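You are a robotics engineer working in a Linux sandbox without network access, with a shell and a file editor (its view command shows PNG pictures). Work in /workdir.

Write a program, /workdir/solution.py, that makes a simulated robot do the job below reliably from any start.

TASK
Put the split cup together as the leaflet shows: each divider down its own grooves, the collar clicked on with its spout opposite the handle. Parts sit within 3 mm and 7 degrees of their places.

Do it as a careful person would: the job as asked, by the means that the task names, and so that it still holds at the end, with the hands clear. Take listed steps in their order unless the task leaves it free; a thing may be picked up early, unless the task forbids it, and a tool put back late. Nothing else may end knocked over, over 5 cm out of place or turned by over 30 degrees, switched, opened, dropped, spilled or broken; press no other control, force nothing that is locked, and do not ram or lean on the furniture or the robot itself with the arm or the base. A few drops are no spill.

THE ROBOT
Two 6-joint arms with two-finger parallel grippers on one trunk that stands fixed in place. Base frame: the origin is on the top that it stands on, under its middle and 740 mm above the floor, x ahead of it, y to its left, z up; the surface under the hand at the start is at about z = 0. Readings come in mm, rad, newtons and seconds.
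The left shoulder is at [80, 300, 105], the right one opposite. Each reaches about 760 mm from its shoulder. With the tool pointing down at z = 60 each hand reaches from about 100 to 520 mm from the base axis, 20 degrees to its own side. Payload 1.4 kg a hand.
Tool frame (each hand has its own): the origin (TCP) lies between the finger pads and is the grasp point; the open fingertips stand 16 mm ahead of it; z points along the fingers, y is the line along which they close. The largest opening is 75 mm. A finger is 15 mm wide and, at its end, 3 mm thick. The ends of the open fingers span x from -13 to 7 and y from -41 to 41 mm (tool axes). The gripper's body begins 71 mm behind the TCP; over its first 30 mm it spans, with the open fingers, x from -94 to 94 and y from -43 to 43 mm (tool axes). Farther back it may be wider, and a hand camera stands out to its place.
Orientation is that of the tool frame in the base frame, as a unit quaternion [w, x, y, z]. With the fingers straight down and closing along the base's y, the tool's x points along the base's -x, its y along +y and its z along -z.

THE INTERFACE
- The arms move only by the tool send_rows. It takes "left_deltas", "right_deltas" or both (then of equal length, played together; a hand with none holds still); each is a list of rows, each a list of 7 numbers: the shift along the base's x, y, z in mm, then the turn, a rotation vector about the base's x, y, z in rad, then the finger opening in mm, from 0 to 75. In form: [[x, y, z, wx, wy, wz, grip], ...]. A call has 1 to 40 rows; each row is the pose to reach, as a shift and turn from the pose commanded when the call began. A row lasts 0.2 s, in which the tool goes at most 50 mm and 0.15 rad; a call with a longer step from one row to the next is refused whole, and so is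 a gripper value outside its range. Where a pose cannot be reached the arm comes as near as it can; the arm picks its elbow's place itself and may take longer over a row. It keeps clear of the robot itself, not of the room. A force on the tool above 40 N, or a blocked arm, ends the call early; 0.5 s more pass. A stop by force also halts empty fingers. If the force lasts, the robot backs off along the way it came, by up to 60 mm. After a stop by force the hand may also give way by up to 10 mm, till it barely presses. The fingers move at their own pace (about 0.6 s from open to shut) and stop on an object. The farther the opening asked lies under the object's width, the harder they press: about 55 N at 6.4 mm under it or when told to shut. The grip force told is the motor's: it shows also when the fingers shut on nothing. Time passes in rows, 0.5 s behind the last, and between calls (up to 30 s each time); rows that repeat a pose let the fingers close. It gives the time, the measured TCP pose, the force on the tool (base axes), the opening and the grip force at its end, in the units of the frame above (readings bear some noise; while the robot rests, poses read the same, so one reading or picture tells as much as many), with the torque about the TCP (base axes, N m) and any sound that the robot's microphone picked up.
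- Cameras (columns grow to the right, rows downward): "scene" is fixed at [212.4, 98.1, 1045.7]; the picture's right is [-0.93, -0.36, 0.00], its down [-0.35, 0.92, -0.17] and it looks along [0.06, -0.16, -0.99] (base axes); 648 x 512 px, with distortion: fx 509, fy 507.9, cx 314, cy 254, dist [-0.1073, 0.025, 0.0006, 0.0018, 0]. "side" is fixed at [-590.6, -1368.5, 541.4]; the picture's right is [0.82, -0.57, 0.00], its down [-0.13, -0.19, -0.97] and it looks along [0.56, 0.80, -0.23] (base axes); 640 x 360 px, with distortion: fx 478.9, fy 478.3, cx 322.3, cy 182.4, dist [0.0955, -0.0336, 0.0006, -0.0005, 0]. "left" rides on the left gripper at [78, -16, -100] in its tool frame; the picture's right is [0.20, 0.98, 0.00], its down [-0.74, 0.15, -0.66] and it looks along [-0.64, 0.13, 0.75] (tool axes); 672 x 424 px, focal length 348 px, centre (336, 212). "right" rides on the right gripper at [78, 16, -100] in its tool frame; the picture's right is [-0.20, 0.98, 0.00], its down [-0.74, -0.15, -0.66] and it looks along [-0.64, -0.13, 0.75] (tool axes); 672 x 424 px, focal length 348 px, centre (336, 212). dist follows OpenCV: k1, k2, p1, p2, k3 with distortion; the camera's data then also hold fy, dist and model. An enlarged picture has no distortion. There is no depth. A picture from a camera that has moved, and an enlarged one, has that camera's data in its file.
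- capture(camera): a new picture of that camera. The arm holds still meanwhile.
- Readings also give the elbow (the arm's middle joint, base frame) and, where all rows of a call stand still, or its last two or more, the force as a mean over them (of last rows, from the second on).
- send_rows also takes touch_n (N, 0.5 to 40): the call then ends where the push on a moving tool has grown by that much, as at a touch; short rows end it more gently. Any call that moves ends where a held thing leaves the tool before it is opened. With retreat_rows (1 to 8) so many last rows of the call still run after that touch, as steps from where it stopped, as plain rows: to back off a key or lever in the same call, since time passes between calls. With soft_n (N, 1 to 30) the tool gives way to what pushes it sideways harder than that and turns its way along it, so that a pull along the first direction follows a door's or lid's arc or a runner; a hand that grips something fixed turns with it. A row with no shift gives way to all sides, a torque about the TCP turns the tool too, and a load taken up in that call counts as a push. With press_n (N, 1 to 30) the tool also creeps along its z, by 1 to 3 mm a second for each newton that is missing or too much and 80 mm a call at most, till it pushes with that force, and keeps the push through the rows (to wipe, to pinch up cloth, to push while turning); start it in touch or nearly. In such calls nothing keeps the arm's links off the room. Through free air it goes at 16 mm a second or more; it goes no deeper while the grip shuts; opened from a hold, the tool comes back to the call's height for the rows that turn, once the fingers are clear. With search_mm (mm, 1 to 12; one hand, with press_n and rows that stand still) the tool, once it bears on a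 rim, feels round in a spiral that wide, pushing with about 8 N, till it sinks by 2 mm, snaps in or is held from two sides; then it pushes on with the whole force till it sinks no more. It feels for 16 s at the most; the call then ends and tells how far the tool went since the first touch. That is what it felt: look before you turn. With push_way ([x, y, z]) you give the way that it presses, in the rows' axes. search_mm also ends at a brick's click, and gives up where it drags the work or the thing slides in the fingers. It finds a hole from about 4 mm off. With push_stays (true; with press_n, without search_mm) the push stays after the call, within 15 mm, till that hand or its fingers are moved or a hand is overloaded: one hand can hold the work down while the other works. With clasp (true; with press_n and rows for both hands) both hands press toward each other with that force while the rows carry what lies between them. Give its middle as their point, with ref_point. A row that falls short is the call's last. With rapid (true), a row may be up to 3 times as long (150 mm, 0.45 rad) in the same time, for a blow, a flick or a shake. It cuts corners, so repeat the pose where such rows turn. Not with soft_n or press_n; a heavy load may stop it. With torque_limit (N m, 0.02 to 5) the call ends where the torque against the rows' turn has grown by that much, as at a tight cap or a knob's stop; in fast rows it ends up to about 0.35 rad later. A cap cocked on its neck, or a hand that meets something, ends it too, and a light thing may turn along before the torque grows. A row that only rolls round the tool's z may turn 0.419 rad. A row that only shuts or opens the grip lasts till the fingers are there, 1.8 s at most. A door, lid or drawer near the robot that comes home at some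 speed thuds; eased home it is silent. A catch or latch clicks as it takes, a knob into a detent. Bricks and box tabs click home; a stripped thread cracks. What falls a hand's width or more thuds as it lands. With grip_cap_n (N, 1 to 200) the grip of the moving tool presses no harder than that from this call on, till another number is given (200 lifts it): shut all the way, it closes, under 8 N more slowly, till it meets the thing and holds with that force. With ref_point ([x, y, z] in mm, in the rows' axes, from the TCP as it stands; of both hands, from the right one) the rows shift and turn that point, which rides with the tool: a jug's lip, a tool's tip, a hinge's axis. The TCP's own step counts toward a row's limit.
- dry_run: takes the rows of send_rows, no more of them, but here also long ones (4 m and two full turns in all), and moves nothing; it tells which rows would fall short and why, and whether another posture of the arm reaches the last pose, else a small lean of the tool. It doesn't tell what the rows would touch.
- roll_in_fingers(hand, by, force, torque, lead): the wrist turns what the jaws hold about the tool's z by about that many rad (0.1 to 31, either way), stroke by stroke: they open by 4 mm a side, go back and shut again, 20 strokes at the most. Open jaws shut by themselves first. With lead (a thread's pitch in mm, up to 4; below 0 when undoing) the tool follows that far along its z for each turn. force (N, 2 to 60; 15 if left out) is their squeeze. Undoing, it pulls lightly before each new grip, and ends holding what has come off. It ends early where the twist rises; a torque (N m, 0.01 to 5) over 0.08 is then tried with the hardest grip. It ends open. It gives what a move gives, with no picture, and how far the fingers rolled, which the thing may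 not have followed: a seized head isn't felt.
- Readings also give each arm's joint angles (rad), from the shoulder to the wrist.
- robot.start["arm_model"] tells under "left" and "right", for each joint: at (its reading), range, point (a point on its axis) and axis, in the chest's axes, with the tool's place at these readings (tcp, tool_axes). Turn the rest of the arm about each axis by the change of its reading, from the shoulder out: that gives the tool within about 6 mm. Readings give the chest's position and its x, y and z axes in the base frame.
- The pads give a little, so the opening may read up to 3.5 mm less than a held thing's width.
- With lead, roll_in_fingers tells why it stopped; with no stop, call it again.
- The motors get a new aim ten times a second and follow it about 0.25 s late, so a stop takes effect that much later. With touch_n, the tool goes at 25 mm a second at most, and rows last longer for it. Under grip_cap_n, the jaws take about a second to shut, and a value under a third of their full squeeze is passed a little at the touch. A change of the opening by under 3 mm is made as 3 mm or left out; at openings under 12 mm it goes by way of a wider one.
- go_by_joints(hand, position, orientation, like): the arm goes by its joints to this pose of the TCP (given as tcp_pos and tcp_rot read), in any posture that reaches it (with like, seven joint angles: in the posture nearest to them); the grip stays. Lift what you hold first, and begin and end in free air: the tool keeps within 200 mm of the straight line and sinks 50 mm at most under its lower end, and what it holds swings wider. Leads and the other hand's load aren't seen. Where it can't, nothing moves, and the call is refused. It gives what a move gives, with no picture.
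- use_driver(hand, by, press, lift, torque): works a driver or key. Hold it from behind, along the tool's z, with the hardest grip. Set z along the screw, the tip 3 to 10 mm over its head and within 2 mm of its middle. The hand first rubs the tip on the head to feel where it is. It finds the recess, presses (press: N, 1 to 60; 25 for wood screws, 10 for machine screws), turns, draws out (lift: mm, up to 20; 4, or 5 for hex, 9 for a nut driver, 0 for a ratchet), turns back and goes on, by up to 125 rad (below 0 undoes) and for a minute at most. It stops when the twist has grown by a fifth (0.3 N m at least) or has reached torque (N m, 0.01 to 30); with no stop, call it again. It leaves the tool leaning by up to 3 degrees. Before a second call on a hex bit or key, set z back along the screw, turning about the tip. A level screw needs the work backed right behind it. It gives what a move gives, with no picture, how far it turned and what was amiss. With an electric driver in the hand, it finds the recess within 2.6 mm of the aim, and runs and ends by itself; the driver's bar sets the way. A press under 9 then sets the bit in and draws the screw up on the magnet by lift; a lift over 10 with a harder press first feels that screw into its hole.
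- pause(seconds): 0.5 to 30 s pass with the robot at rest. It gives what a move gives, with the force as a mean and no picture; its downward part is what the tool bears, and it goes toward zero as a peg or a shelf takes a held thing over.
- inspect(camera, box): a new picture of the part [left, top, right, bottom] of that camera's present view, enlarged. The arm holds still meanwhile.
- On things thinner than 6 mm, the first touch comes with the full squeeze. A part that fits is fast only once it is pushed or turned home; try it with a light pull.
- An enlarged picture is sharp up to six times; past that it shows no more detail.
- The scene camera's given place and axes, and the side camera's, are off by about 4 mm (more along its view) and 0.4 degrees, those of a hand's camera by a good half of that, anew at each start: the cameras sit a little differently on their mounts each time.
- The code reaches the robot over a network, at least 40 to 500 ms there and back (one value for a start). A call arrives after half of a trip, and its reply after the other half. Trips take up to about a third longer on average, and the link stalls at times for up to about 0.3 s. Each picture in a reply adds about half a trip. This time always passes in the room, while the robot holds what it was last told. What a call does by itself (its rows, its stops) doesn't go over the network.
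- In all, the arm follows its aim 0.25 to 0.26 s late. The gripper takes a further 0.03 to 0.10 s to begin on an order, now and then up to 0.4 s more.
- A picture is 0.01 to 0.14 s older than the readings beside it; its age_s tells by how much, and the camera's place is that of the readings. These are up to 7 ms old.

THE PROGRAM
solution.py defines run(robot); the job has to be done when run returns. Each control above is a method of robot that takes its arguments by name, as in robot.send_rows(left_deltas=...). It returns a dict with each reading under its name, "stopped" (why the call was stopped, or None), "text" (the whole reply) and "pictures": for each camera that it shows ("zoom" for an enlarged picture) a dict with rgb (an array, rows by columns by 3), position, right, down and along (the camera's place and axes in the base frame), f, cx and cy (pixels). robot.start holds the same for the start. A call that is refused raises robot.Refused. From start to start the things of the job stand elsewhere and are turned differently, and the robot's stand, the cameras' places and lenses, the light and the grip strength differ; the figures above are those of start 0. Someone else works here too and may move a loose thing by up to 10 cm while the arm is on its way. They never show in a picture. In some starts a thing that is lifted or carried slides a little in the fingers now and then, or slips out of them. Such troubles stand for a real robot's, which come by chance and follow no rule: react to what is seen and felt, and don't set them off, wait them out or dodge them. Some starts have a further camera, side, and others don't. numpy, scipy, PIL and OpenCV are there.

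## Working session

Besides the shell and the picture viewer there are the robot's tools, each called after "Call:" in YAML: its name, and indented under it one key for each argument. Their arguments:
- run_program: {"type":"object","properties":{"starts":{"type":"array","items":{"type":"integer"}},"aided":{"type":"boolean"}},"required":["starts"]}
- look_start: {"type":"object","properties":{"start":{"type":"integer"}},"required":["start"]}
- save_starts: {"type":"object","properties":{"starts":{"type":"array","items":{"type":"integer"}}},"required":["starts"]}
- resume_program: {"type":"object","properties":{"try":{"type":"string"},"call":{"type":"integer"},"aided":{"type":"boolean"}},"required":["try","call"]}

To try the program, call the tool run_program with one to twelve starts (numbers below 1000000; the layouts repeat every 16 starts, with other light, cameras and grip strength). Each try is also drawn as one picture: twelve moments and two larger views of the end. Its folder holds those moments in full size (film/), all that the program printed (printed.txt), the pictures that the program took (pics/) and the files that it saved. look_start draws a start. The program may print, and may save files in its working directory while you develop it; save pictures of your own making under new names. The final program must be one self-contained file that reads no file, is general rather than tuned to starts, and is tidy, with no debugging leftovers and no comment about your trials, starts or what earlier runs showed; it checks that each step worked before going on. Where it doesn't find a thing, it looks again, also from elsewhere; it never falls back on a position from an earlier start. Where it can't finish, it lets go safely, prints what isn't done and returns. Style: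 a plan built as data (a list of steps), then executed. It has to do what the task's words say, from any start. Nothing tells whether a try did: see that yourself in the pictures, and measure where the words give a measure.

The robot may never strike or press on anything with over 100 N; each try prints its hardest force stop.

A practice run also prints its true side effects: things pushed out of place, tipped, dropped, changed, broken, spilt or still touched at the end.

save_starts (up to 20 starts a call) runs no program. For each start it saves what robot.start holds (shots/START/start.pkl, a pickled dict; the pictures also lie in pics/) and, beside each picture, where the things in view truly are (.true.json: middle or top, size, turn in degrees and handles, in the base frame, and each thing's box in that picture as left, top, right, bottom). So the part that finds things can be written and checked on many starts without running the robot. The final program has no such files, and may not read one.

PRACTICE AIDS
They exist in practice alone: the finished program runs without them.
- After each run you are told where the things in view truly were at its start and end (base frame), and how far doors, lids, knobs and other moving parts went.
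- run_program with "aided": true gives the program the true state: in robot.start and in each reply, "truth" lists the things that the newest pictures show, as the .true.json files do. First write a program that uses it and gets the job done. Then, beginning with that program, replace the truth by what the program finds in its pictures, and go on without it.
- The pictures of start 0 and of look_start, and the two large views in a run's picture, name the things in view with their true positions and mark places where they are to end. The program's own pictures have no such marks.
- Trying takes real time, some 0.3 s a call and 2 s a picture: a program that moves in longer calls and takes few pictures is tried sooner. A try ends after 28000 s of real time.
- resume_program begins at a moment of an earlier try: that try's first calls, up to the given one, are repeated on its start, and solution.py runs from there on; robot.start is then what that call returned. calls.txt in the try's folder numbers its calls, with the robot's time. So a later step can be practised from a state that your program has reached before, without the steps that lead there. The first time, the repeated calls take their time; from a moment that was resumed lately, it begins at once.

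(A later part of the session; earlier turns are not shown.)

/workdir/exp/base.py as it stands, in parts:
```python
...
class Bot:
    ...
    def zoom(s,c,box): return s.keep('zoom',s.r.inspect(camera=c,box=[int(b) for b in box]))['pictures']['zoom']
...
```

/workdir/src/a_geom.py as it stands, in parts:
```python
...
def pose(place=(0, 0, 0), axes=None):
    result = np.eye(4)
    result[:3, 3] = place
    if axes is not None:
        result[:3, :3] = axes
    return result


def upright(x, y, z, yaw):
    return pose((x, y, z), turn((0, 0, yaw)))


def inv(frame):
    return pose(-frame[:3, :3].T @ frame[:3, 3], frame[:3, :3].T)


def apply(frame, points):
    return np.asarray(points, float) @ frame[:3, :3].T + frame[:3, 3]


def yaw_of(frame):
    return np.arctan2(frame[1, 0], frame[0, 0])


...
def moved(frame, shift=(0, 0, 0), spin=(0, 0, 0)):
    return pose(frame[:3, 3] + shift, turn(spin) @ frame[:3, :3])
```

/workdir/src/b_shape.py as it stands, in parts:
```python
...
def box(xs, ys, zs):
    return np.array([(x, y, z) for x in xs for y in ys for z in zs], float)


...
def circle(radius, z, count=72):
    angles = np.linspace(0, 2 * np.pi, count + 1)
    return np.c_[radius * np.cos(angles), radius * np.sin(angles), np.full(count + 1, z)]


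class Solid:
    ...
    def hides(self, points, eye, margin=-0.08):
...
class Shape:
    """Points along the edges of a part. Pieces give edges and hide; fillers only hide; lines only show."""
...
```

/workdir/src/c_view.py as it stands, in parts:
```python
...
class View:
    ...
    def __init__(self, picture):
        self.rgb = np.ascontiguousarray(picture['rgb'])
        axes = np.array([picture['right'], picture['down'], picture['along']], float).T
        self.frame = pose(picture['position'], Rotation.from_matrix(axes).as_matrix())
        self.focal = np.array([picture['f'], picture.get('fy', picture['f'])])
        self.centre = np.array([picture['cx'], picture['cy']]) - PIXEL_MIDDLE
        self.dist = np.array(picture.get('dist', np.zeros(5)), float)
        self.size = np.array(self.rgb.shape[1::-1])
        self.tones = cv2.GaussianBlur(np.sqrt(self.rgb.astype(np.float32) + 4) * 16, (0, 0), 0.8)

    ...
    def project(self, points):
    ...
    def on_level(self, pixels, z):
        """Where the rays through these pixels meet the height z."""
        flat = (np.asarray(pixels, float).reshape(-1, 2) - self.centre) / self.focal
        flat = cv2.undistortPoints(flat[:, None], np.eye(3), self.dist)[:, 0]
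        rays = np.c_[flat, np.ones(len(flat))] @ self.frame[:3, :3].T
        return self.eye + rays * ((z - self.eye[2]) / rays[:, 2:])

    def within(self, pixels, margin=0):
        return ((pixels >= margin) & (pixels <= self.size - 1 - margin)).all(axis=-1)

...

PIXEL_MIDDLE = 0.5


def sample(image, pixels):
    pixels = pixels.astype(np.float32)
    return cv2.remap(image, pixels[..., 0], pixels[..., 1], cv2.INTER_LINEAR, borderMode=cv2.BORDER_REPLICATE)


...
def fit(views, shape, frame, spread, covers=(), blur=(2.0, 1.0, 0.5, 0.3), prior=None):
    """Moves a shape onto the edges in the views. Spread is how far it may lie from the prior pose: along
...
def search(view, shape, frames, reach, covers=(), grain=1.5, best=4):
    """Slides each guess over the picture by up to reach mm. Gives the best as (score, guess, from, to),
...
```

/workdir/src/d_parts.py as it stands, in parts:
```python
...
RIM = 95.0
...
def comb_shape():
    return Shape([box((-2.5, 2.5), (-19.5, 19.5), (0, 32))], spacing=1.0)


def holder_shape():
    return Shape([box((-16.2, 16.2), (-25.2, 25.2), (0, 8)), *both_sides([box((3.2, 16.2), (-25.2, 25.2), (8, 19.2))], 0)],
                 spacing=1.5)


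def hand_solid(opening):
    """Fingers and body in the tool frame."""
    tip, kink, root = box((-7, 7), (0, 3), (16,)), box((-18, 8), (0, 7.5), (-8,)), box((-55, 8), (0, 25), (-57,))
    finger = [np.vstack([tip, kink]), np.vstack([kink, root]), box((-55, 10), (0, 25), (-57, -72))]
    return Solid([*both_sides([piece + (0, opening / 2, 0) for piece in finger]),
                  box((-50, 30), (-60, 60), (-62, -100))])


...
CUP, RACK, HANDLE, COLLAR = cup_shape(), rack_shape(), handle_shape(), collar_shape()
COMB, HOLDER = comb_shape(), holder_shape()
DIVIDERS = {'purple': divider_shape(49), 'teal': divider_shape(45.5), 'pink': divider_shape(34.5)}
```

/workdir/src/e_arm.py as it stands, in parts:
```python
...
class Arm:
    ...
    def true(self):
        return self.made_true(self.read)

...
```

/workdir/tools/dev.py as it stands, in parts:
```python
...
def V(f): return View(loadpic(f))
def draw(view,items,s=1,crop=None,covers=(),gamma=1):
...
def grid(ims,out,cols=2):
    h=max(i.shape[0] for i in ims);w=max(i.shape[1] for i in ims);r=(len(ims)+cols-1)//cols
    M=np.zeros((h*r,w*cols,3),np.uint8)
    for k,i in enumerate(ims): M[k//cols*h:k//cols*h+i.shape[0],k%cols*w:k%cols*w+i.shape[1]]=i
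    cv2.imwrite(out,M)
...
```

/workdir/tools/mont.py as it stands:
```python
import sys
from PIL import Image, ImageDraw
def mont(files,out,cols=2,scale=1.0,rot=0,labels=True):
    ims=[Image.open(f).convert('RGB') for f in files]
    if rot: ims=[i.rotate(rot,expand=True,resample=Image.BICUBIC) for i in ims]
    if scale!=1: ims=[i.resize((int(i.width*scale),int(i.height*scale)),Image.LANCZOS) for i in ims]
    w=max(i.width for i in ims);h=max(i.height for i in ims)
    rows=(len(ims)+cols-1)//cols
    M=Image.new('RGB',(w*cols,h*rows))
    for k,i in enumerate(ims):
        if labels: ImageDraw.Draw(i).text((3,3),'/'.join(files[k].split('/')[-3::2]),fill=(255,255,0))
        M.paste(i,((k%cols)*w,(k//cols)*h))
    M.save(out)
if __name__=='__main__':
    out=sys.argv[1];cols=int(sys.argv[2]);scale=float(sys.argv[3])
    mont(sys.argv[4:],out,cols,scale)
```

Call:
run_program:
  starts: [16,17,18,19,20,21,22,23]

```text
start 16: the program ran to its end; ended at 9 s after 12 calls; force stops 0; side effects: none; picture: runs/008_start16/film.png
truly, at the start (base frame, mm): purple divider middle [399.0, 180.0, 62.0], turned -90.0 degrees; teal divider middle [357.0, 180.0, 62.0], turned -90.0 degrees; teal divider middle [441.0, 180.0, 62.0], turned -90.0 degrees; pink divider middle [273.0, 180.0, 62.0], turned -90.0 degrees; pink divider middle [315.0, 180.0, 62.0], turned -90.0 degrees; black handle middle [428.0, -196.0, 32.0], turned -55.0 degrees; flow comb middle [278.0, -350.0, 24.0], turned 0.0 degrees; spout collar middle [524.0, -347.0, 14.0], turned -130.0 degrees; split cup middle [338.0, -52.0, 48.0], turned -90.0 degrees; cup leaflet middle [652.0, 13.0, 133.0], turned -90.0 degrees
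truly, at the end (base frame, mm): purple divider middle [399.0, 180.0, 62.0], turned -90.0 degrees; teal divider middle [357.0, 180.0, 62.0], turned -90.0 degrees; teal divider middle [441.0, 180.0, 62.0], turned -90.0 degrees; pink divider middle [273.0, 180.0, 62.0], turned -90.0 degrees; pink divider middle [315.0, 180.0, 62.0], turned -90.0 degrees; black handle middle [428.0, -196.0, 32.0], turned -55.0 degrees; flow comb middle [278.0, -350.0, 24.0], turned 0.0 degrees; spout collar middle [524.0, -347.0, 14.0], turned -130.0 degrees

start 17: the program ran to its end; ended at 13 s after 12 calls; force stops 0; side effects: none; picture: runs/008_start17/film.png
truly, at the start (base frame, mm): purple divider middle [225.0, 56.0, 62.0], turned -45.0 degrees; teal divider middle [196.0, 26.0, 62.0], turned -45.0 degrees; teal divider middle [255.0, 85.0, 62.0], turned -45.0 degrees; pink divider middle [136.0, -34.0, 62.0], turned -45.0 degrees; pink divider middle [166.0, -4.0, 62.0], turned -45.0 degrees; black handle middle [266.0, -409.0, 32.0], turned -154.0 degrees; flow comb middle [515.0, -404.0, 24.0], turned 45.0 degrees; spout collar middle [662.0, -343.0, 14.0], turned 96.0 degrees; cup leaflet middle [536.0, 67.0, 133.0], turned -46.0 degrees; split cup middle [347.0, -152.0, 48.0], turned -45.0 degrees
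truly, at the end (base frame, mm): purple divider middle [225.0, 56.0, 62.0], turned -45.0 degrees; teal divider middle [196.0, 26.0, 62.0], turned -45.0 degrees; teal divider middle [255.0, 85.0, 62.0], turned -45.0 degrees; pink divider middle [136.0, -34.0, 62.0], turned -45.0 degrees; pink divider middle [166.0, -4.0, 62.0], turned -45.0 degrees; black handle middle [266.0, -409.0, 32.0], turned -154.0 degrees; flow comb middle [515.0, -404.0, 24.0], turned 45.0 degrees; spout collar middle [662.0, -343.0, 14.0], turned 96.0 degrees; split cup middle [347.0, -152.0, 48.0], turned -45.0 degrees

start 18: the program ran to its end; ended at 11 s after 12 calls; force stops 0; side effects: none; picture: runs/008_start18/film.png
truly, at the start (base frame, mm): purple divider middle [399.0, 180.0, 62.0], turned -90.0 degrees; teal divider middle [357.0, 180.0, 62.0], turned -90.0 degrees; teal divider middle [441.0, 180.0, 62.0], turned -90.0 degrees; pink divider middle [273.0, 180.0, 62.0], turned -90.0 degrees; pink divider middle [315.0, 180.0, 62.0], turned -90.0 degrees; black handle middle [453.0, -101.0, 32.0], turned 11.0 degrees; flow comb middle [278.0, -350.0, 24.0], turned 0.0 degrees; spout collar middle [401.0, -370.0, 14.0], turned 54.0 degrees; split cup middle [338.0, -52.0, 48.0], turned -90.0 degrees; cup leaflet middle [610.0, -64.0, 133.0], turned -90.0 degrees
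truly, at the end (base frame, mm): purple divider middle [399.0, 180.0, 62.0], turned -90.0 degrees; teal divider middle [357.0, 180.0, 62.0], turned -90.0 degrees; teal divider middle [441.0, 180.0, 62.0], turned -90.0 degrees; pink divider middle [273.0, 180.0, 62.0], turned -90.0 degrees; pink divider middle [315.0, 180.0, 62.0], turned -90.0 degrees; black handle middle [453.0, -101.0, 32.0], turned 11.0 degrees; flow comb middle [278.0, -350.0, 24.0], turned 0.0 degrees; spout collar middle [401.0, -370.0, 14.0], turned 54.0 degrees

start 19: the program ran to its end; ended at 8 s after 12 calls; force stops 0; side effects: none; picture: runs/008_start19/film.png
truly, at the start (base frame, mm): purple divider middle [399.0, 180.0, 62.0], turned -90.0 degrees; teal divider middle [357.0, 180.0, 62.0], turned -90.0 degrees; teal divider middle [441.0, 180.0, 62.0], turned -90.0 degrees; pink divider middle [273.0, 180.0, 62.0], turned -90.0 degrees; pink divider middle [315.0, 180.0, 62.0], turned -90.0 degrees; black handle middle [469.0, -151.0, 32.0], turned 88.0 degrees; flow comb middle [278.0, -350.0, 24.0], turned 0.0 degrees; spout collar middle [405.0, -330.0, 14.0], turned 118.0 degrees; split cup middle [338.0, -52.0, 48.0], turned -90.0 degrees; cup leaflet middle [645.0, -54.0, 133.0], turned -88.0 degrees
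truly, at the end (base frame, mm): purple divider middle [399.0, 180.0, 62.0], turned -90.0 degrees; teal divider middle [357.0, 180.0, 62.0], turned -90.0 degrees; teal divider middle [441.0, 180.0, 62.0], turned -90.0 degrees; pink divider middle [273.0, 180.0, 62.0], turned -90.0 degrees; pink divider middle [315.0, 180.0, 62.0], turned -90.0 degrees; black handle middle [469.0, -151.0, 32.0], turned 88.0 degrees; flow comb middle [278.0, -350.0, 24.0], turned 0.0 degrees; spout collar middle [405.0, -330.0, 14.0], turned 118.0 degrees

start 20: the program ran to its end; ended at 8 s after 12 calls; force stops 0; side effects: none; picture: runs/008_start20/film.png
truly, at the start (base frame, mm): purple divider middle [399.0, 180.0, 62.0], turned -90.0 degrees; teal divider middle [357.0, 180.0, 62.0], turned -90.0 degrees; teal divider middle [441.0, 180.0, 62.0], turned -90.0 degrees; pink divider middle [273.0, 180.0, 62.0], turned -90.0 degrees; pink divider middle [315.0, 180.0, 62.0], turned -90.0 degrees; black handle middle [317.0, -167.0, 32.0], turned -66.0 degrees; flow comb middle [278.0, -350.0, 24.0], turned 0.0 degrees; spout collar middle [453.0, -368.0, 14.0], turned 177.0 degrees; split cup middle [338.0, -52.0, 48.0], turned -90.0 degrees; cup leaflet middle [593.0, 32.0, 133.0], turned -92.0 degrees
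truly, at the end (base frame, mm): purple divider middle [399.0, 180.0, 62.0], turned -90.0 degrees; teal divider middle [357.0, 180.0, 62.0], turned -90.0 degrees; teal divider middle [441.0, 180.0, 62.0], turned -90.0 degrees; pink divider middle [273.0, 180.0, 62.0], turned -90.0 degrees; pink divider middle [315.0, 180.0, 62.0], turned -90.0 degrees; black handle middle [317.0, -167.0, 32.0], turned -66.0 degrees; flow comb middle [278.0, -350.0, 24.0], turned 0.0 degrees; spout collar middle [453.0, -368.0, 14.0], turned 177.0 degrees

start 21: the program ran to its end; ended at 11 s after 12 calls; force stops 0; side effects: none; picture: runs/008_start21/film.png
truly, at the start (base frame, mm): purple divider middle [399.0, 180.0, 62.0], turned -90.0 degrees; teal divider middle [357.0, 180.0, 62.0], turned -90.0 degrees; teal divider middle [441.0, 180.0, 62.0], turned -90.0 degrees; pink divider middle [273.0, 180.0, 62.0], turned -90.0 degrees; pink divider middle [315.0, 180.0, 62.0], turned -90.0 degrees; black handle middle [278.0, -160.0, 32.0], turned 37.0 degrees; flow comb middle [278.0, -350.0, 24.0], turned 0.0 degrees; spout collar middle [388.0, -265.0, 14.0], turned 88.0 degrees; split cup middle [338.0, -52.0, 48.0], turned -90.0 degrees; cup leaflet middle [611.0, -27.0, 133.0], turned -91.0 degrees
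truly, at the end (base frame, mm): purple divider middle [399.0, 180.0, 62.0], turned -90.0 degrees; teal divider middle [357.0, 180.0, 62.0], turned -90.0 degrees; teal divider middle [441.0, 180.0, 62.0], turned -90.0 degrees; pink divider middle [273.0, 180.0, 62.0], turned -90.0 degrees; pink divider middle [315.0, 180.0, 62.0], turned -90.0 degrees; black handle middle [278.0, -160.0, 32.0], turned 37.0 degrees; flow comb middle [278.0, -350.0, 24.0], turned 0.0 degrees; spout collar middle [388.0, -265.0, 14.0], turned 88.0 degrees

start 22: the program ran to its end; ended at 9 s after 12 calls; force stops 0; side effects: none; picture: runs/008_start22/film.png
truly, at the start (base frame, mm): purple divider middle [225.0, 56.0, 62.0], turned -45.0 degrees; teal divider middle [196.0, 26.0, 62.0], turned -45.0 degrees; teal divider middle [255.0, 85.0, 62.0], turned -45.0 degrees; pink divider middle [136.0, -34.0, 62.0], turned -45.0 degrees; pink divider middle [166.0, -4.0, 62.0], turned -45.0 degrees; black handle middle [525.0, -185.0, 32.0], turned 60.0 degrees; flow comb middle [515.0, -404.0, 24.0], turned 45.0 degrees; spout collar middle [223.0, -429.0, 14.0], turned 131.0 degrees; split cup middle [347.0, -152.0, 48.0], turned -45.0 degrees; cup leaflet middle [558.0, 60.0, 133.0], turned -46.0 degrees
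truly, at the end (base frame, mm): purple divider middle [225.0, 56.0, 62.0], turned -45.0 degrees; teal divider middle [196.0, 26.0, 62.0], turned -45.0 degrees; teal divider middle [255.0, 85.0, 62.0], turned -45.0 degrees; pink divider middle [136.0, -34.0, 62.0], turned -45.0 degrees; pink divider middle [166.0, -4.0, 62.0], turned -45.0 degrees; black handle middle [525.0, -185.0, 32.0], turned 60.0 degrees; flow comb middle [515.0, -404.0, 24.0], turned 45.0 degrees; spout collar middle [223.0, -429.0, 14.0], turned 131.0 degrees; split cup middle [347.0, -152.0, 48.0], turned -45.0 degrees

start 23: the program ran to its end; ended at 9 s after 12 calls; force stops 0; side effects: none; picture: runs/008_start23/film.png
truly, at the start (base frame, mm): purple divider middle [399.0, 180.0, 62.0], turned -90.0 degrees; teal divider middle [357.0, 180.0, 62.0], turned -90.0 degrees; teal divider middle [441.0, 180.0, 62.0], turned -90.0 degrees; pink divider middle [273.0, 180.0, 62.0], turned -90.0 degrees; pink divider middle [315.0, 180.0, 62.0], turned -90.0 degrees; black handle middle [303.0, -215.0, 32.0], turned -45.0 degrees; flow comb middle [278.0, -350.0, 24.0], turned 0.0 degrees; spout collar middle [506.0, -368.0, 14.0], turned -71.0 degrees; split cup middle [338.0, -52.0, 48.0], turned -90.0 degrees; cup leaflet middle [611.0, 30.0, 133.0], turned -83.0 degrees
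truly, at the end (base frame, mm): purple divider middle [399.0, 180.0, 62.0], turned -90.0 degrees; teal divider middle [357.0, 180.0, 62.0], turned -90.0 degrees; teal divider middle [441.0, 180.0, 62.0], turned -90.0 degrees; pink divider middle [273.0, 180.0, 62.0], turned -90.0 degrees; pink divider middle [315.0, 180.0, 62.0], turned -90.0 degrees; black handle middle [303.0, -215.0, 32.0], turned -45.0 degrees; flow comb middle [278.0, -350.0, 24.0], turned 0.0 degrees; spout collar middle [506.0, -368.0, 14.0], turned -71.0 degrees
```

Call:
run_program:
  starts: [24,25,26,27,28,29,30,31]

```text
start 24: the program ran to its end; ended at 14 s after 12 calls; force stops 0; side effects: none; picture: runs/009_start24/film.png
truly, at the start (base frame, mm): purple divider middle [399.0, 180.0, 62.0], turned -90.0 degrees; teal divider middle [357.0, 180.0, 62.0], turned -90.0 degrees; teal divider middle [441.0, 180.0, 62.0], turned -90.0 degrees; pink divider middle [273.0, 180.0, 62.0], turned -90.0 degrees; pink divider middle [315.0, 180.0, 62.0], turned -90.0 degrees; black handle middle [199.0, -410.0, 32.0], turned 164.0 degrees; flow comb middle [278.0, -350.0, 24.0], turned 0.0 degrees; spout collar middle [468.0, -314.0, 14.0], turned 49.0 degrees; split cup middle [338.0, -52.0, 48.0], turned -90.0 degrees; cup leaflet middle [617.0, 16.0, 133.0], turned -86.0 degrees
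truly, at the end (base frame, mm): purple divider middle [399.0, 180.0, 62.0], turned -90.0 degrees; teal divider middle [357.0, 180.0, 62.0], turned -90.0 degrees; teal divider middle [441.0, 180.0, 62.0], turned -90.0 degrees; pink divider middle [273.0, 180.0, 62.0], turned -90.0 degrees; pink divider middle [315.0, 180.0, 62.0], turned -90.0 degrees; black handle middle [199.0, -410.0, 32.0], turned 164.0 degrees; flow comb middle [278.0, -350.0, 24.0], turned 0.0 degrees; spout collar middle [468.0, -314.0, 14.0], turned 49.0 degrees

start 25: the program ran to its end; ended at 10 s after 12 calls; force stops 0; side effects: none; picture: runs/009_start25/film.png
truly, at the start (base frame, mm): purple divider middle [399.0, 180.0, 62.0], turned -90.0 degrees; teal divider middle [357.0, 180.0, 62.0], turned -90.0 degrees; teal divider middle [441.0, 180.0, 62.0], turned -90.0 degrees; pink divider middle [273.0, 180.0, 62.0], turned -90.0 degrees; pink divider middle [315.0, 180.0, 62.0], turned -90.0 degrees; black handle middle [204.0, -393.0, 32.0], turned -63.0 degrees; flow comb middle [278.0, -350.0, 24.0], turned 0.0 degrees; spout collar middle [419.0, -225.0, 14.0], turned 81.0 degrees; split cup middle [338.0, -52.0, 48.0], turned -90.0 degrees; cup leaflet middle [635.0, 31.0, 133.0], turned -90.0 degrees
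truly, at the end (base frame, mm): purple divider middle [399.0, 180.0, 62.0], turned -90.0 degrees; teal divider middle [357.0, 180.0, 62.0], turned -90.0 degrees; teal divider middle [441.0, 180.0, 62.0], turned -90.0 degrees; pink divider middle [273.0, 180.0, 62.0], turned -90.0 degrees; pink divider middle [315.0, 180.0, 62.0], turned -90.0 degrees; black handle middle [204.0, -393.0, 32.0], turned -63.0 degrees; flow comb middle [278.0, -350.0, 24.0], turned 0.0 degrees; spout collar middle [419.0, -225.0, 14.0], turned 81.0 degrees

start 26: the program ran to its end; ended at 10 s after 12 calls; force stops 0; side effects: none; picture: runs/009_start26/film.png
truly, at the start (base frame, mm): purple divider middle [399.0, 180.0, 62.0], turned -90.0 degrees; teal divider middle [357.0, 180.0, 62.0], turned -90.0 degrees; teal divider middle [441.0, 180.0, 62.0], turned -90.0 degrees; pink divider middle [273.0, 180.0, 62.0], turned -90.0 degrees; pink divider middle [315.0, 180.0, 62.0], turned -90.0 degrees; black handle middle [486.0, 24.0, 32.0], turned -79.0 degrees; flow comb middle [278.0, -350.0, 24.0], turned 0.0 degrees; spout collar middle [533.0, -358.0, 14.0], turned -162.0 degrees; split cup middle [338.0, -52.0, 48.0], turned -90.0 degrees; cup leaflet middle [630.0, -27.0, 133.0], turned -92.0 degrees
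truly, at the end (base frame, mm): purple divider middle [399.0, 180.0, 62.0], turned -90.0 degrees; teal divider middle [357.0, 180.0, 62.0], turned -90.0 degrees; teal divider middle [441.0, 180.0, 62.0], turned -90.0 degrees; pink divider middle [273.0, 180.0, 62.0], turned -90.0 degrees; pink divider middle [315.0, 180.0, 62.0], turned -90.0 degrees; black handle middle [486.0, 24.0, 32.0], turned -79.0 degrees; flow comb middle [278.0, -350.0, 24.0], turned 0.0 degrees; spout collar middle [533.0, -358.0, 14.0], turned -162.0 degrees

start 27: the program ran to its end; ended at 10 s after 12 calls; force stops 0; side effects: none; picture: runs/009_start27/film.png
truly, at the start (base frame, mm): purple divider middle [225.0, 56.0, 62.0], turned -45.0 degrees; teal divider middle [196.0, 26.0, 62.0], turned -45.0 degrees; teal divider middle [255.0, 85.0, 62.0], turned -45.0 degrees; pink divider middle [136.0, -34.0, 62.0], turned -45.0 degrees; pink divider middle [166.0, -4.0, 62.0], turned -45.0 degrees; black handle middle [225.0, -162.0, 32.0], turned 108.0 degrees; flow comb middle [515.0, -404.0, 24.0], turned 45.0 degrees; spout collar middle [552.0, -282.0, 14.0], turned -71.0 degrees; split cup middle [347.0, -152.0, 48.0], turned -45.0 degrees; cup leaflet middle [501.0, 60.0, 133.0], turned -46.0 degrees
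truly, at the end (base frame, mm): purple divider middle [225.0, 56.0, 62.0], turned -45.0 degrees; teal divider middle [196.0, 26.0, 62.0], turned -45.0 degrees; teal divider middle [255.0, 85.0, 62.0], turned -45.0 degrees; pink divider middle [136.0, -34.0, 62.0], turned -45.0 degrees; pink divider middle [166.0, -4.0, 62.0], turned -45.0 degrees; black handle middle [225.0, -162.0, 32.0], turned 108.0 degrees; flow comb middle [515.0, -404.0, 24.0], turned 45.0 degrees; spout collar middle [552.0, -282.0, 14.0], turned -71.0 degrees; split cup middle [347.0, -152.0, 48.0], turned -45.0 degrees

start 28: the program ran to its end; ended at 8 s after 12 calls; force stops 0; side effects: none; picture: runs/009_start28/film.png
truly, at the start (base frame, mm): purple divider middle [399.0, 180.0, 62.0], turned -90.0 degrees; teal divider middle [357.0, 180.0, 62.0], turned -90.0 degrees; teal divider middle [441.0, 180.0, 62.0], turned -90.0 degrees; pink divider middle [273.0, 180.0, 62.0], turned -90.0 degrees; pink divider middle [315.0, 180.0, 62.0], turned -90.0 degrees; black handle middle [346.0, -219.0, 32.0], turned -172.0 degrees; flow comb middle [278.0, -350.0, 24.0], turned 0.0 degrees; spout collar middle [435.0, -386.0, 14.0], turned 27.0 degrees; split cup middle [338.0, -52.0, 48.0], turned -90.0 degrees; cup leaflet middle [584.0, 20.0, 133.0], turned -92.0 degrees
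truly, at the end (base frame, mm): purple divider middle [399.0, 180.0, 62.0], turned -90.0 degrees; teal divider middle [357.0, 180.0, 62.0], turned -90.0 degrees; teal divider middle [441.0, 180.0, 62.0], turned -90.0 degrees; pink divider middle [273.0, 180.0, 62.0], turned -90.0 degrees; pink divider middle [315.0, 180.0, 62.0], turned -90.0 degrees; black handle middle [346.0, -219.0, 32.0], turned -172.0 degrees; flow comb middle [278.0, -350.0, 24.0], turned 0.0 degrees; spout collar middle [435.0, -386.0, 14.0], turned 27.0 degrees

start 29: the program ran to its end; ended at 12 s after 12 calls; force stops 0; side effects: none; picture: runs/009_start29/film.png
truly, at the start (base frame, mm): purple divider middle [399.0, 180.0, 62.0], turned -90.0 degrees; teal divider middle [357.0, 180.0, 62.0], turned -90.0 degrees; teal divider middle [441.0, 180.0, 62.0], turned -90.0 degrees; pink divider middle [273.0, 180.0, 62.0], turned -90.0 degrees; pink divider middle [315.0, 180.0, 62.0], turned -90.0 degrees; black handle middle [472.0, -161.0, 32.0], turned -83.0 degrees; flow comb middle [278.0, -350.0, 24.0], turned 0.0 degrees; spout collar middle [443.0, -345.0, 14.0], turned 156.0 degrees; split cup middle [338.0, -52.0, 48.0], turned -90.0 degrees; cup leaflet middle [633.0, 25.0, 133.0], turned -95.0 degrees
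truly, at the end (base frame, mm): purple divider middle [399.0, 180.0, 62.0], turned -90.0 degrees; teal divider middle [357.0, 180.0, 62.0], turned -90.0 degrees; teal divider middle [441.0, 180.0, 62.0], turned -90.0 degrees; pink divider middle [273.0, 180.0, 62.0], turned -90.0 degrees; pink divider middle [315.0, 180.0, 62.0], turned -90.0 degrees; black handle middle [472.0, -161.0, 32.0], turned -83.0 degrees; flow comb middle [278.0, -350.0, 24.0], turned 0.0 degrees; spout collar middle [443.0, -345.0, 14.0], turned 156.0 degrees

start 30: the program ran to its end; ended at 13 s after 12 calls; force stops 0; side effects: none; picture: runs/009_start30/film.png
truly, at the start (base frame, mm): purple divider middle [399.0, 180.0, 62.0], turned -90.0 degrees; teal divider middle [357.0, 180.0, 62.0], turned -90.0 degrees; teal divider middle [441.0, 180.0, 62.0], turned -90.0 degrees; pink divider middle [273.0, 180.0, 62.0], turned -90.0 degrees; pink divider middle [315.0, 180.0, 62.0], turned -90.0 degrees; black handle middle [172.0, -258.0, 32.0], turned -164.0 degrees; flow comb middle [278.0, -350.0, 24.0], turned 0.0 degrees; spout collar middle [453.0, -356.0, 14.0], turned 51.0 degrees; split cup middle [338.0, -52.0, 48.0], turned -90.0 degrees; cup leaflet middle [602.0, -2.0, 133.0], turned -84.0 degrees
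truly, at the end (base frame, mm): purple divider middle [399.0, 180.0, 62.0], turned -90.0 degrees; teal divider middle [357.0, 180.0, 62.0], turned -90.0 degrees; teal divider middle [441.0, 180.0, 62.0], turned -90.0 degrees; pink divider middle [273.0, 180.0, 62.0], turned -90.0 degrees; pink divider middle [315.0, 180.0, 62.0], turned -90.0 degrees; black handle middle [172.0, -258.0, 32.0], turned -164.0 degrees; flow comb middle [278.0, -350.0, 24.0], turned 0.0 degrees; spout collar middle [453.0, -356.0, 14.0], turned 51.0 degrees

start 31: the program ran to its end; ended at 8 s after 12 calls; force stops 0; side effects: none; picture: runs/009_start31/film.png
truly, at the start (base frame, mm): purple divider middle [399.0, 180.0, 62.0], turned -90.0 degrees; teal divider middle [357.0, 180.0, 62.0], turned -90.0 degrees; teal divider middle [441.0, 180.0, 62.0], turned -90.0 degrees; pink divider middle [273.0, 180.0, 62.0], turned -90.0 degrees; pink divider middle [315.0, 180.0, 62.0], turned -90.0 degrees; black handle middle [204.0, -375.0, 32.0], turned 137.0 degrees; flow comb middle [278.0, -350.0, 24.0], turned 0.0 degrees; spout collar middle [358.0, -224.0, 14.0], turned 159.0 degrees; split cup middle [338.0, -52.0, 48.0], turned -90.0 degrees; cup leaflet middle [627.0, -32.0, 133.0], turned -94.0 degrees
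truly, at the end (base frame, mm): purple divider middle [399.0, 180.0, 62.0], turned -90.0 degrees; teal divider middle [357.0, 180.0, 62.0], turned -90.0 degrees; teal divider middle [441.0, 180.0, 62.0], turned -90.0 degrees; pink divider middle [273.0, 180.0, 62.0], turned -90.0 degrees; pink divider middle [315.0, 180.0, 62.0], turned -90.0 degrees; black handle middle [204.0, -375.0, 32.0], turned 137.0 degrees; flow comb middle [278.0, -350.0, 24.0], turned 0.0 degrees; spout collar middle [358.0, -224.0, 14.0], turned 159.0 degrees
```

```bash
cd /workdir; ls runs/008_start16/pics; python3 tools/mont.py v/a.png 4 0.5 runs/00[89]_start*/pics/00[1-9]_scene.png
```

```text
000_left.json
000_left.png
000_right.json
000_right.png
000_scene.json
000_scene.png
000_side.json
000_side.png
004_scene.json
004_scene.png
005_zoom.json
005_zoom.png
006_zoom.json
006_zoom.png
007_zoom.json
007_zoom.png
008_zoom.json
008_zoom.png
009_zoom.json
009_zoom.png
010_zoom.json
010_zoom.png
011_zoom.json
011_zoom.png
012_zoom.json
012_zoom.png
013_zoom.json
013_zoom.png
```

View /workdir/v/a.png

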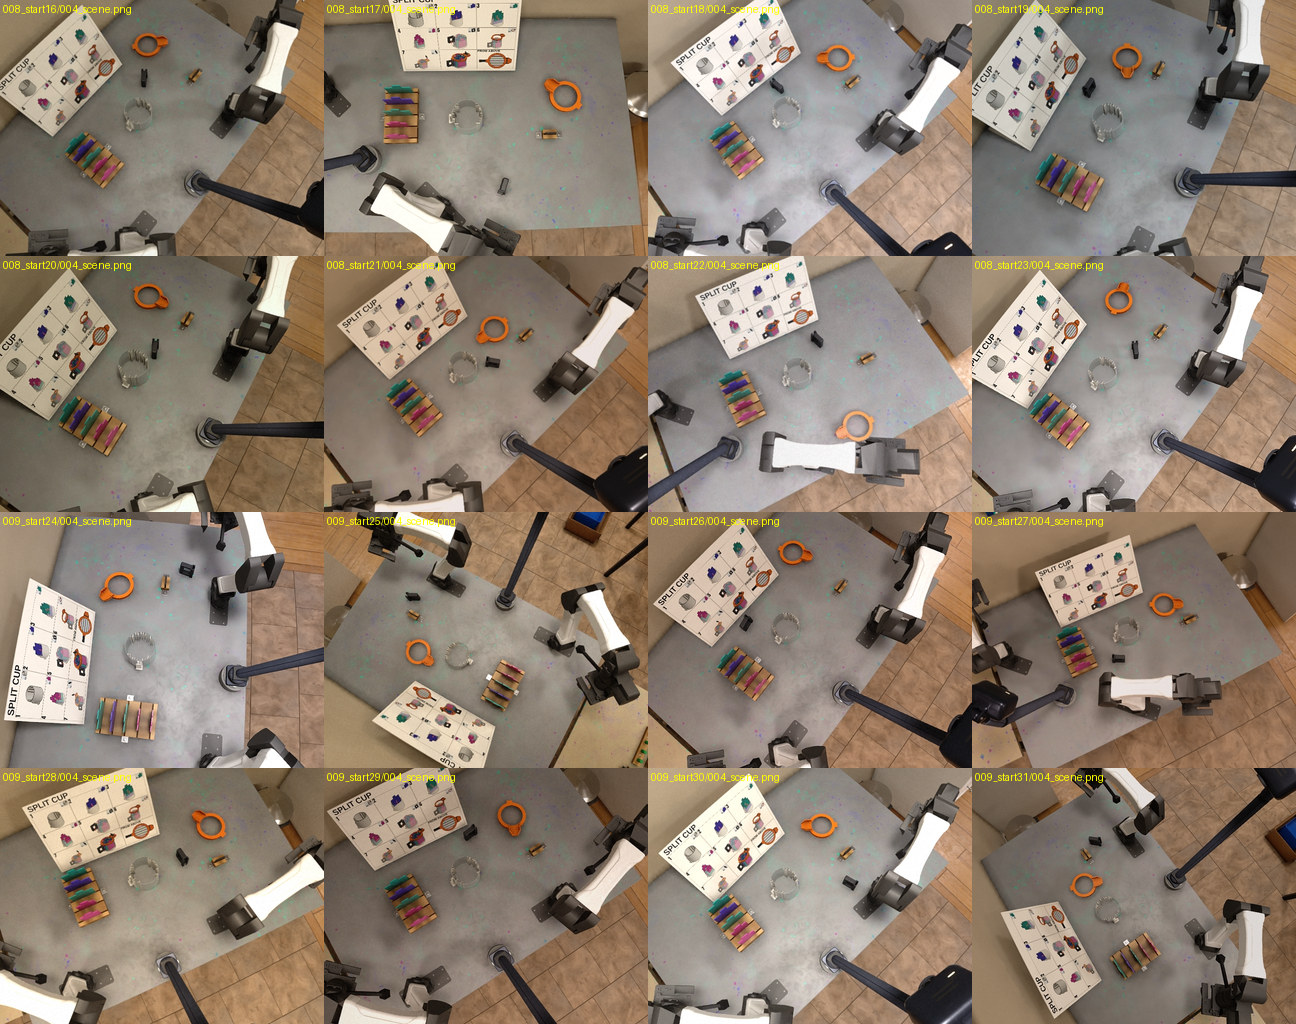

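```bash
cd /workdir; cat >> tools/dev.py <<'EOF'
def truth_of(n):
    T={}
    for f in glob.glob(f'/workdir/shots/{n%16}/pics/000_*.true.json'):
        for t in json.load(open(f))['things']:
            P=upright(*t['centre'][:2],t['foot_top_z'][0],np.radians(t['yaw']))
            if 'collar' in t['name']: P=P@pose((-11.3,0,0))
            if t['name']=='split cup': P=P@pose((7.5,0,0))
            T[t['name'].split()[-1] if 'divider' not in t['name'] else t['name']+str(t['centre'][0])]=P
    return T
def survey_pics(n):
    d=glob.glob(f'/workdir/runs/00[89]_start{n}')[0]
    return V(sorted(glob.glob(d+'/pics/*scene.png'))[-1]),[V(f) for f in sorted(glob.glob(d+'/pics/*zoom.png'))]
EOF
cat > /tmp/t.py <<'EOF'
exec(open('/workdir/tools/dev.py').read())
def build(P):
    return [np.array([(x,y+d*.87,z-d*.5) for x in(-P['w'],P['w']) for y,z in((P['y0'],P['z0']),(P['y1'],P['z1'])) for d in (0,.3)])],[],[]
P=dict(w=210,y0=-96,z0=2,y1=55,z1=262)
ims=[];G=[]
for n in (18,21,22,24,25,27,31,28):
    v,_=survey_pics(n);T=truth_of(n)['leaflet'];G.append([[v],T,(3,3,3,.005,.005,.005)])
    ims.append(draw(v,[(Shape(*build(P),spacing=8),T)]))
grid(ims[:4],'v/a.png',2)
EOF
python3 /tmp/t.py
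```

```text
(no output)
```

View /workdir/v/a.png

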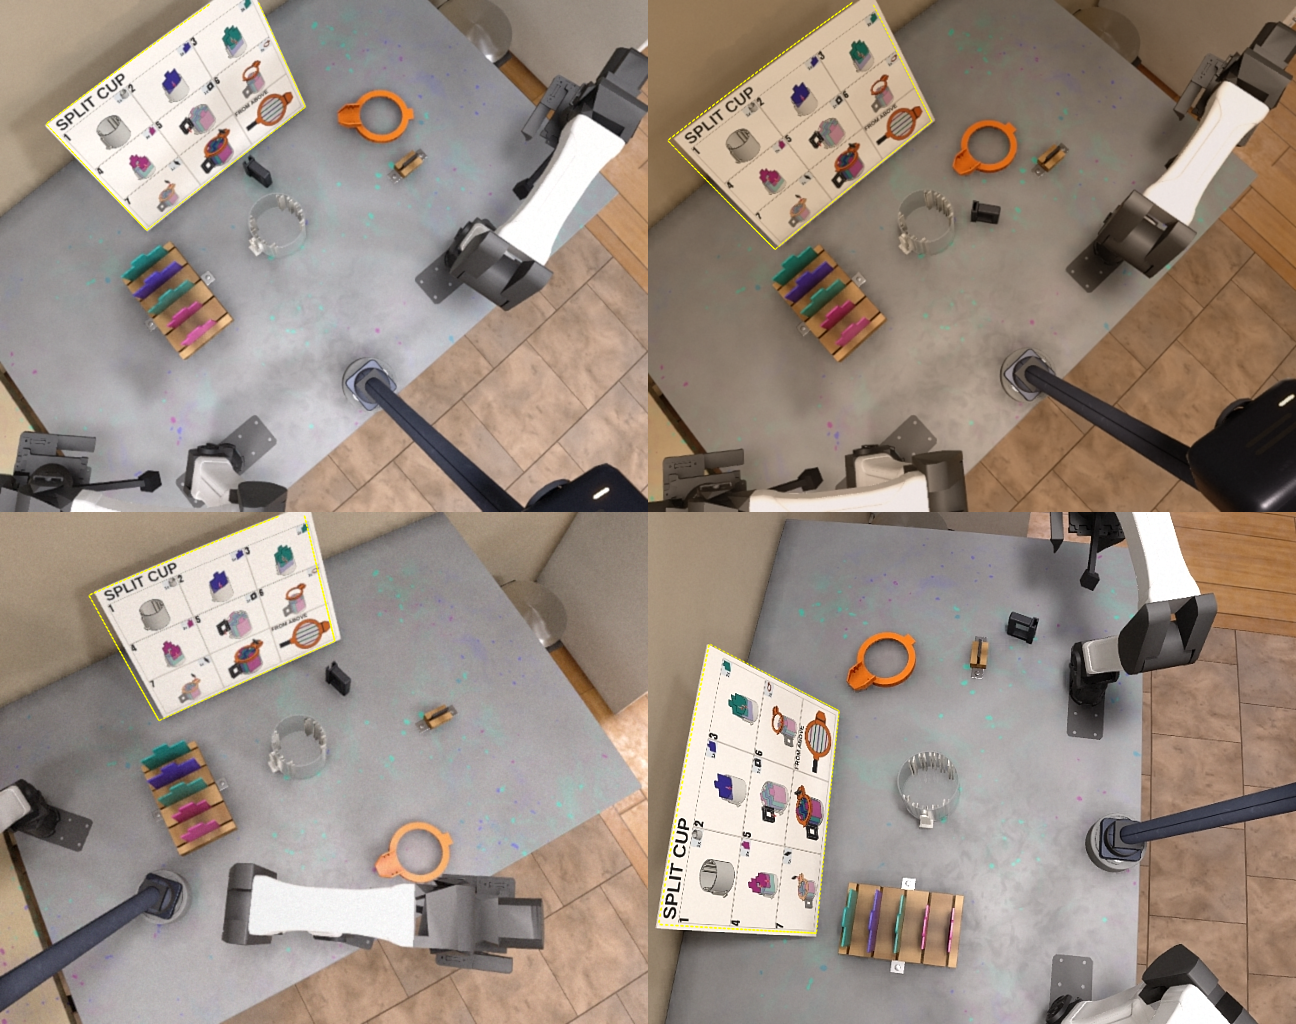

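```bash
cd /workdir; python3 - <<'EOF'
import re
s=open('src/c_view.py').read()
s=s.replace("np.sqrt(self.rgb.astype(np.float32) + 4) * 16","np.log(self.rgb.astype(np.float32) + 10) * TONE_GAIN")
s=s.replace("PIXEL_MIDDLE = 0.5\n","PIXEL_MIDDLE = 0.5\nTONE_GAIN = 115.0\n")
open('src/c_view.py','w').write(s)
s=open('src/d_parts.py').read()
s=s.replace("def hand_solid(","""def leaflet_shape():
    return Shape([np.vstack([box((-210, 210), (-96, -94), (1,)), box((-210, 210), (54, 56), (262,))])], spacing=8.0)


def hand_solid(""")
s=s.replace("COMB, HOLDER = comb_shape(), holder_shape()","COMB, HOLDER, LEAFLET = comb_shape(), holder_shape(), leaflet_shape()")
open('src/d_parts.py','w').write(s)
EOF
cat > src/g_find.py <<'EOF'
# ---------------------------------------------------------------- finding things on the table

CELL = 3.0
GRID = np.stack(np.meshgrid(np.arange(60, 800, CELL), np.arange(-600, 450, CELL)), axis=-1)

# How each thing looks from above: its tint, at which height, between which radii it has that tint and has not.
LOOKS = {
    'leaflet': ('bright', 130, (0, 130), (300, 330)),
    'rack': ('coloured', 30, (0, 65), (125, 145)),
    'holder': ('warm', 20, (0, 20), (42, 60)),
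    'collar': ('warm', 12, (45, 58), (0, 36)),
    'handle': ('dark', 35, (0, 20), (55, 72)),
    'cup': ('fine', RIM, (47, 55), (62, 72)),
}


def disc(radii, size):
    offsets = np.arange(-size, size + 1) * CELL
    distance = np.hypot(*np.meshgrid(offsets, offsets))
    kernel = ((distance >= radii[0]) & (distance <= radii[1])).astype(np.float32)
    return kernel / kernel.sum()


def tinted(view, tint, level):
    """A map of the table that tells how much each spot has this tint, compared with the table's own colour."""
    pixels = view.project(np.dstack([GRID, np.full(GRID.shape[:2], level)]))
    shown = view.within(pixels)
    if not shown.any():
        return np.zeros(shown.shape, np.float32)
    tones = sample(np.log(view.rgb.astype(np.float32) + 10), pixels)
    tones = np.where(shown[..., None], tones - np.median(tones[shown], axis=0), 0).astype(np.float32)
    light = tones.mean(axis=2)
    around = cv2.medianBlur(np.clip(128 + 100 * light, 0, 255).astype(np.uint8), 61) / 100 - 1.28
    amount = {
        'bright': (light - 0.1) / 0.4,
        'coloured': (np.ptp(tones, axis=2) - 0.2) / 0.3,
        'warm': (tones[..., 0] - tones[..., 2] - 0.2) / 0.4,
        'dark': (around - light - 0.15) / 0.5,
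        'fine': np.abs(light - cv2.GaussianBlur(light, (0, 0), 2)) / 0.06 - 0.2,
    }[tint]
    return np.clip(amount, 0, 1).astype(np.float32)


def likely_places(view, name, taken, count):
    """The spots that look most like the thing, leaving out those behind the taken solids."""
    tint, level, filled, blank = LOOKS[name]
    size = int(max(*filled, *blank) / CELL) + 1
    score = cv2.filter2D(tinted(view, tint, level), -1, disc(filled, size) - disc(blank, size),
                         borderType=cv2.BORDER_CONSTANT)
    for _ in range(6 * count):
        row, column = np.unravel_index(score.argmax(), score.shape)
        if count == 0 or score[row, column] < 0.1:
            return
        spot = np.array([[*GRID[row, column], level]])
        cv2.circle(score, (int(column), int(row)), int(max(filled[1], 35) / CELL), -1, -1)
        if not any(solid.hides(apply(inv(place), spot), apply(inv(place), view.eye), margin)[0]
                   for solid, place, margin in taken):
            count -= 1
            yield spot[0]


def standing(view, shape, guesses, reach, covers=(), grain=1.5):
    """The best place on the table for a shape near the guesses, and the share of its edges found there."""
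    results = [(guesses[0], 0.0)]
    for _, guess, start, end in search(view, shape, guesses, reach, covers, grain):
        level = apply(guess, shape.middle)[2]
        shift = view.on_level(end, level)[0] - view.on_level(start, level)[0]
        results.append(fit([view], shape, moved(guess, shift), (20, 20, 0.05, 1e-4, 1e-4, 0.3), covers,
                           blur=np.array([2.0, 1.0, 0.5]) * grain / 1.5))
    return max(results, key=lambda result: result[1])
EOF
sed -i 's/\[a-f\]_\*/[a-g]_*/' tools/dev.py
cat > /tmp/t.py <<'EOF'
exec(open('/workdir/tools/dev.py').read())
for n in range(16,32):
    v,Z=survey_pics(n);T=truth_of(n);T['holder']=T['comb'];T['rack']=[T[k] for k in T if k.startswith('teal')][0]
    ds=[T[k] for k in T if 'divider' in k];T['rack']=upright(*np.mean([d[:2,3] for d in ds],0),0,yaw_of(ds[0]))
    o=[]
    for name in LOOKS:
        taken=[] if name=='leaflet' else [(LEAFLET.solid,T['leaflet'],10)]
        c=list(likely_places(v,name,taken,5));d=[np.linalg.norm(x[:2]-T[name][:2,3]) for x in c]
        o.append(f"{name} {np.argmin(d)}/{len(d)}:{min(d):.0f}" if d else name+' none')
    print(n,' '.join(o))
EOF
time python3 /tmp/t.py
```

```text
16 leaflet 0/5:23 rack 0/5:6 holder 0/5:12 collar 0/5:5 handle 4/5:9 cup 3/5:6
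17 leaflet 0/5:19 rack 0/5:16 holder 2/5:15 collar 0/5:15 handle 1/5:193 cup 4/5:13
18 leaflet 0/5:32 rack 0/5:3 holder 1/5:11 collar 0/5:2 handle 1/5:6 cup 4/5:23
19 leaflet 0/5:36 rack 0/5:3 holder 1/5:18 collar 0/5:7 handle 0/5:6 cup 2/5:6
20 leaflet 0/5:57 rack 0/5:13 holder 0/5:21 collar 0/5:16 handle 1/5:240 cup 1/5:33
21 leaflet 0/5:33 rack 0/5:11 holder 0/5:9 collar 0/5:5 handle 0/5:11 cup 3/5:30
22 leaflet 0/5:47 rack 0/5:11 holder 1/5:6 collar 0/5:10 handle 0/5:9 cup 2/5:26
23 leaflet 0/5:42 rack 0/5:11 holder 1/5:24 collar 0/5:16 handle 2/5:221 cup 1/5:16
24 leaflet 0/5:4 rack 0/5:20 holder 1/5:20 collar 0/5:5 handle 0/5:20 cup 1/5:12
25 leaflet 0/5:10 rack 0/5:15 holder 1/5:3 collar 0/5:8 handle 0/5:15 cup 0/5:4
26 leaflet 0/5:15 rack 0/5:12 holder 1/5:20 collar 0/5:17 handle 0/5:17 cup 3/5:14
27 leaflet 0/5:23 rack 0/5:7 holder 1/5:16 collar 0/5:7 handle 2/5:13 cup 1/5:6
28 leaflet 0/5:38 rack 0/5:7 holder 0/5:5 collar 0/5:5 handle 0/5:9 cup 3/5:25
29 leaflet 0/5:40 rack 0/5:6 holder 1/5:11 collar 0/5:3 handle 0/5:13 cup 2/5:1
30 leaflet 0/5:40 rack 0/5:3 holder 1/5:11 collar 0/5:3 handle 0/5:7 cup 1/5:31
31 leaflet 0/5:5 rack 0/5:18 holder 1/5:14 collar 0/5:4 handle 0/5:15 cup 0/5:9
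real	0m4.723s
user	0m4.725s
sys	0m0.332s
```

```bash
cd /workdir; cat > /tmp/t.py <<'EOF'
exec(open('/workdir/tools/dev.py').read())
ims=[]
for n in (17,20,23):
    v,Z=survey_pics(n)
    ims.append(sample(v.rgb,v.project(np.dstack([GRID,np.full(GRID.shape[:2],35)])))[...,::-1])
    for t,l in (('dark',35),('fine',95),('warm',20)):
        ims.append(cv2.cvtColor((tinted(v,t,l)*255).astype(np.uint8),cv2.COLOR_GRAY2BGR))
grid(ims,'v/a.png',4)
EOF
time python3 /tmp/t.py
```

```text
real	0m1.028s
user	0m1.387s
sys	0m0.084s
```

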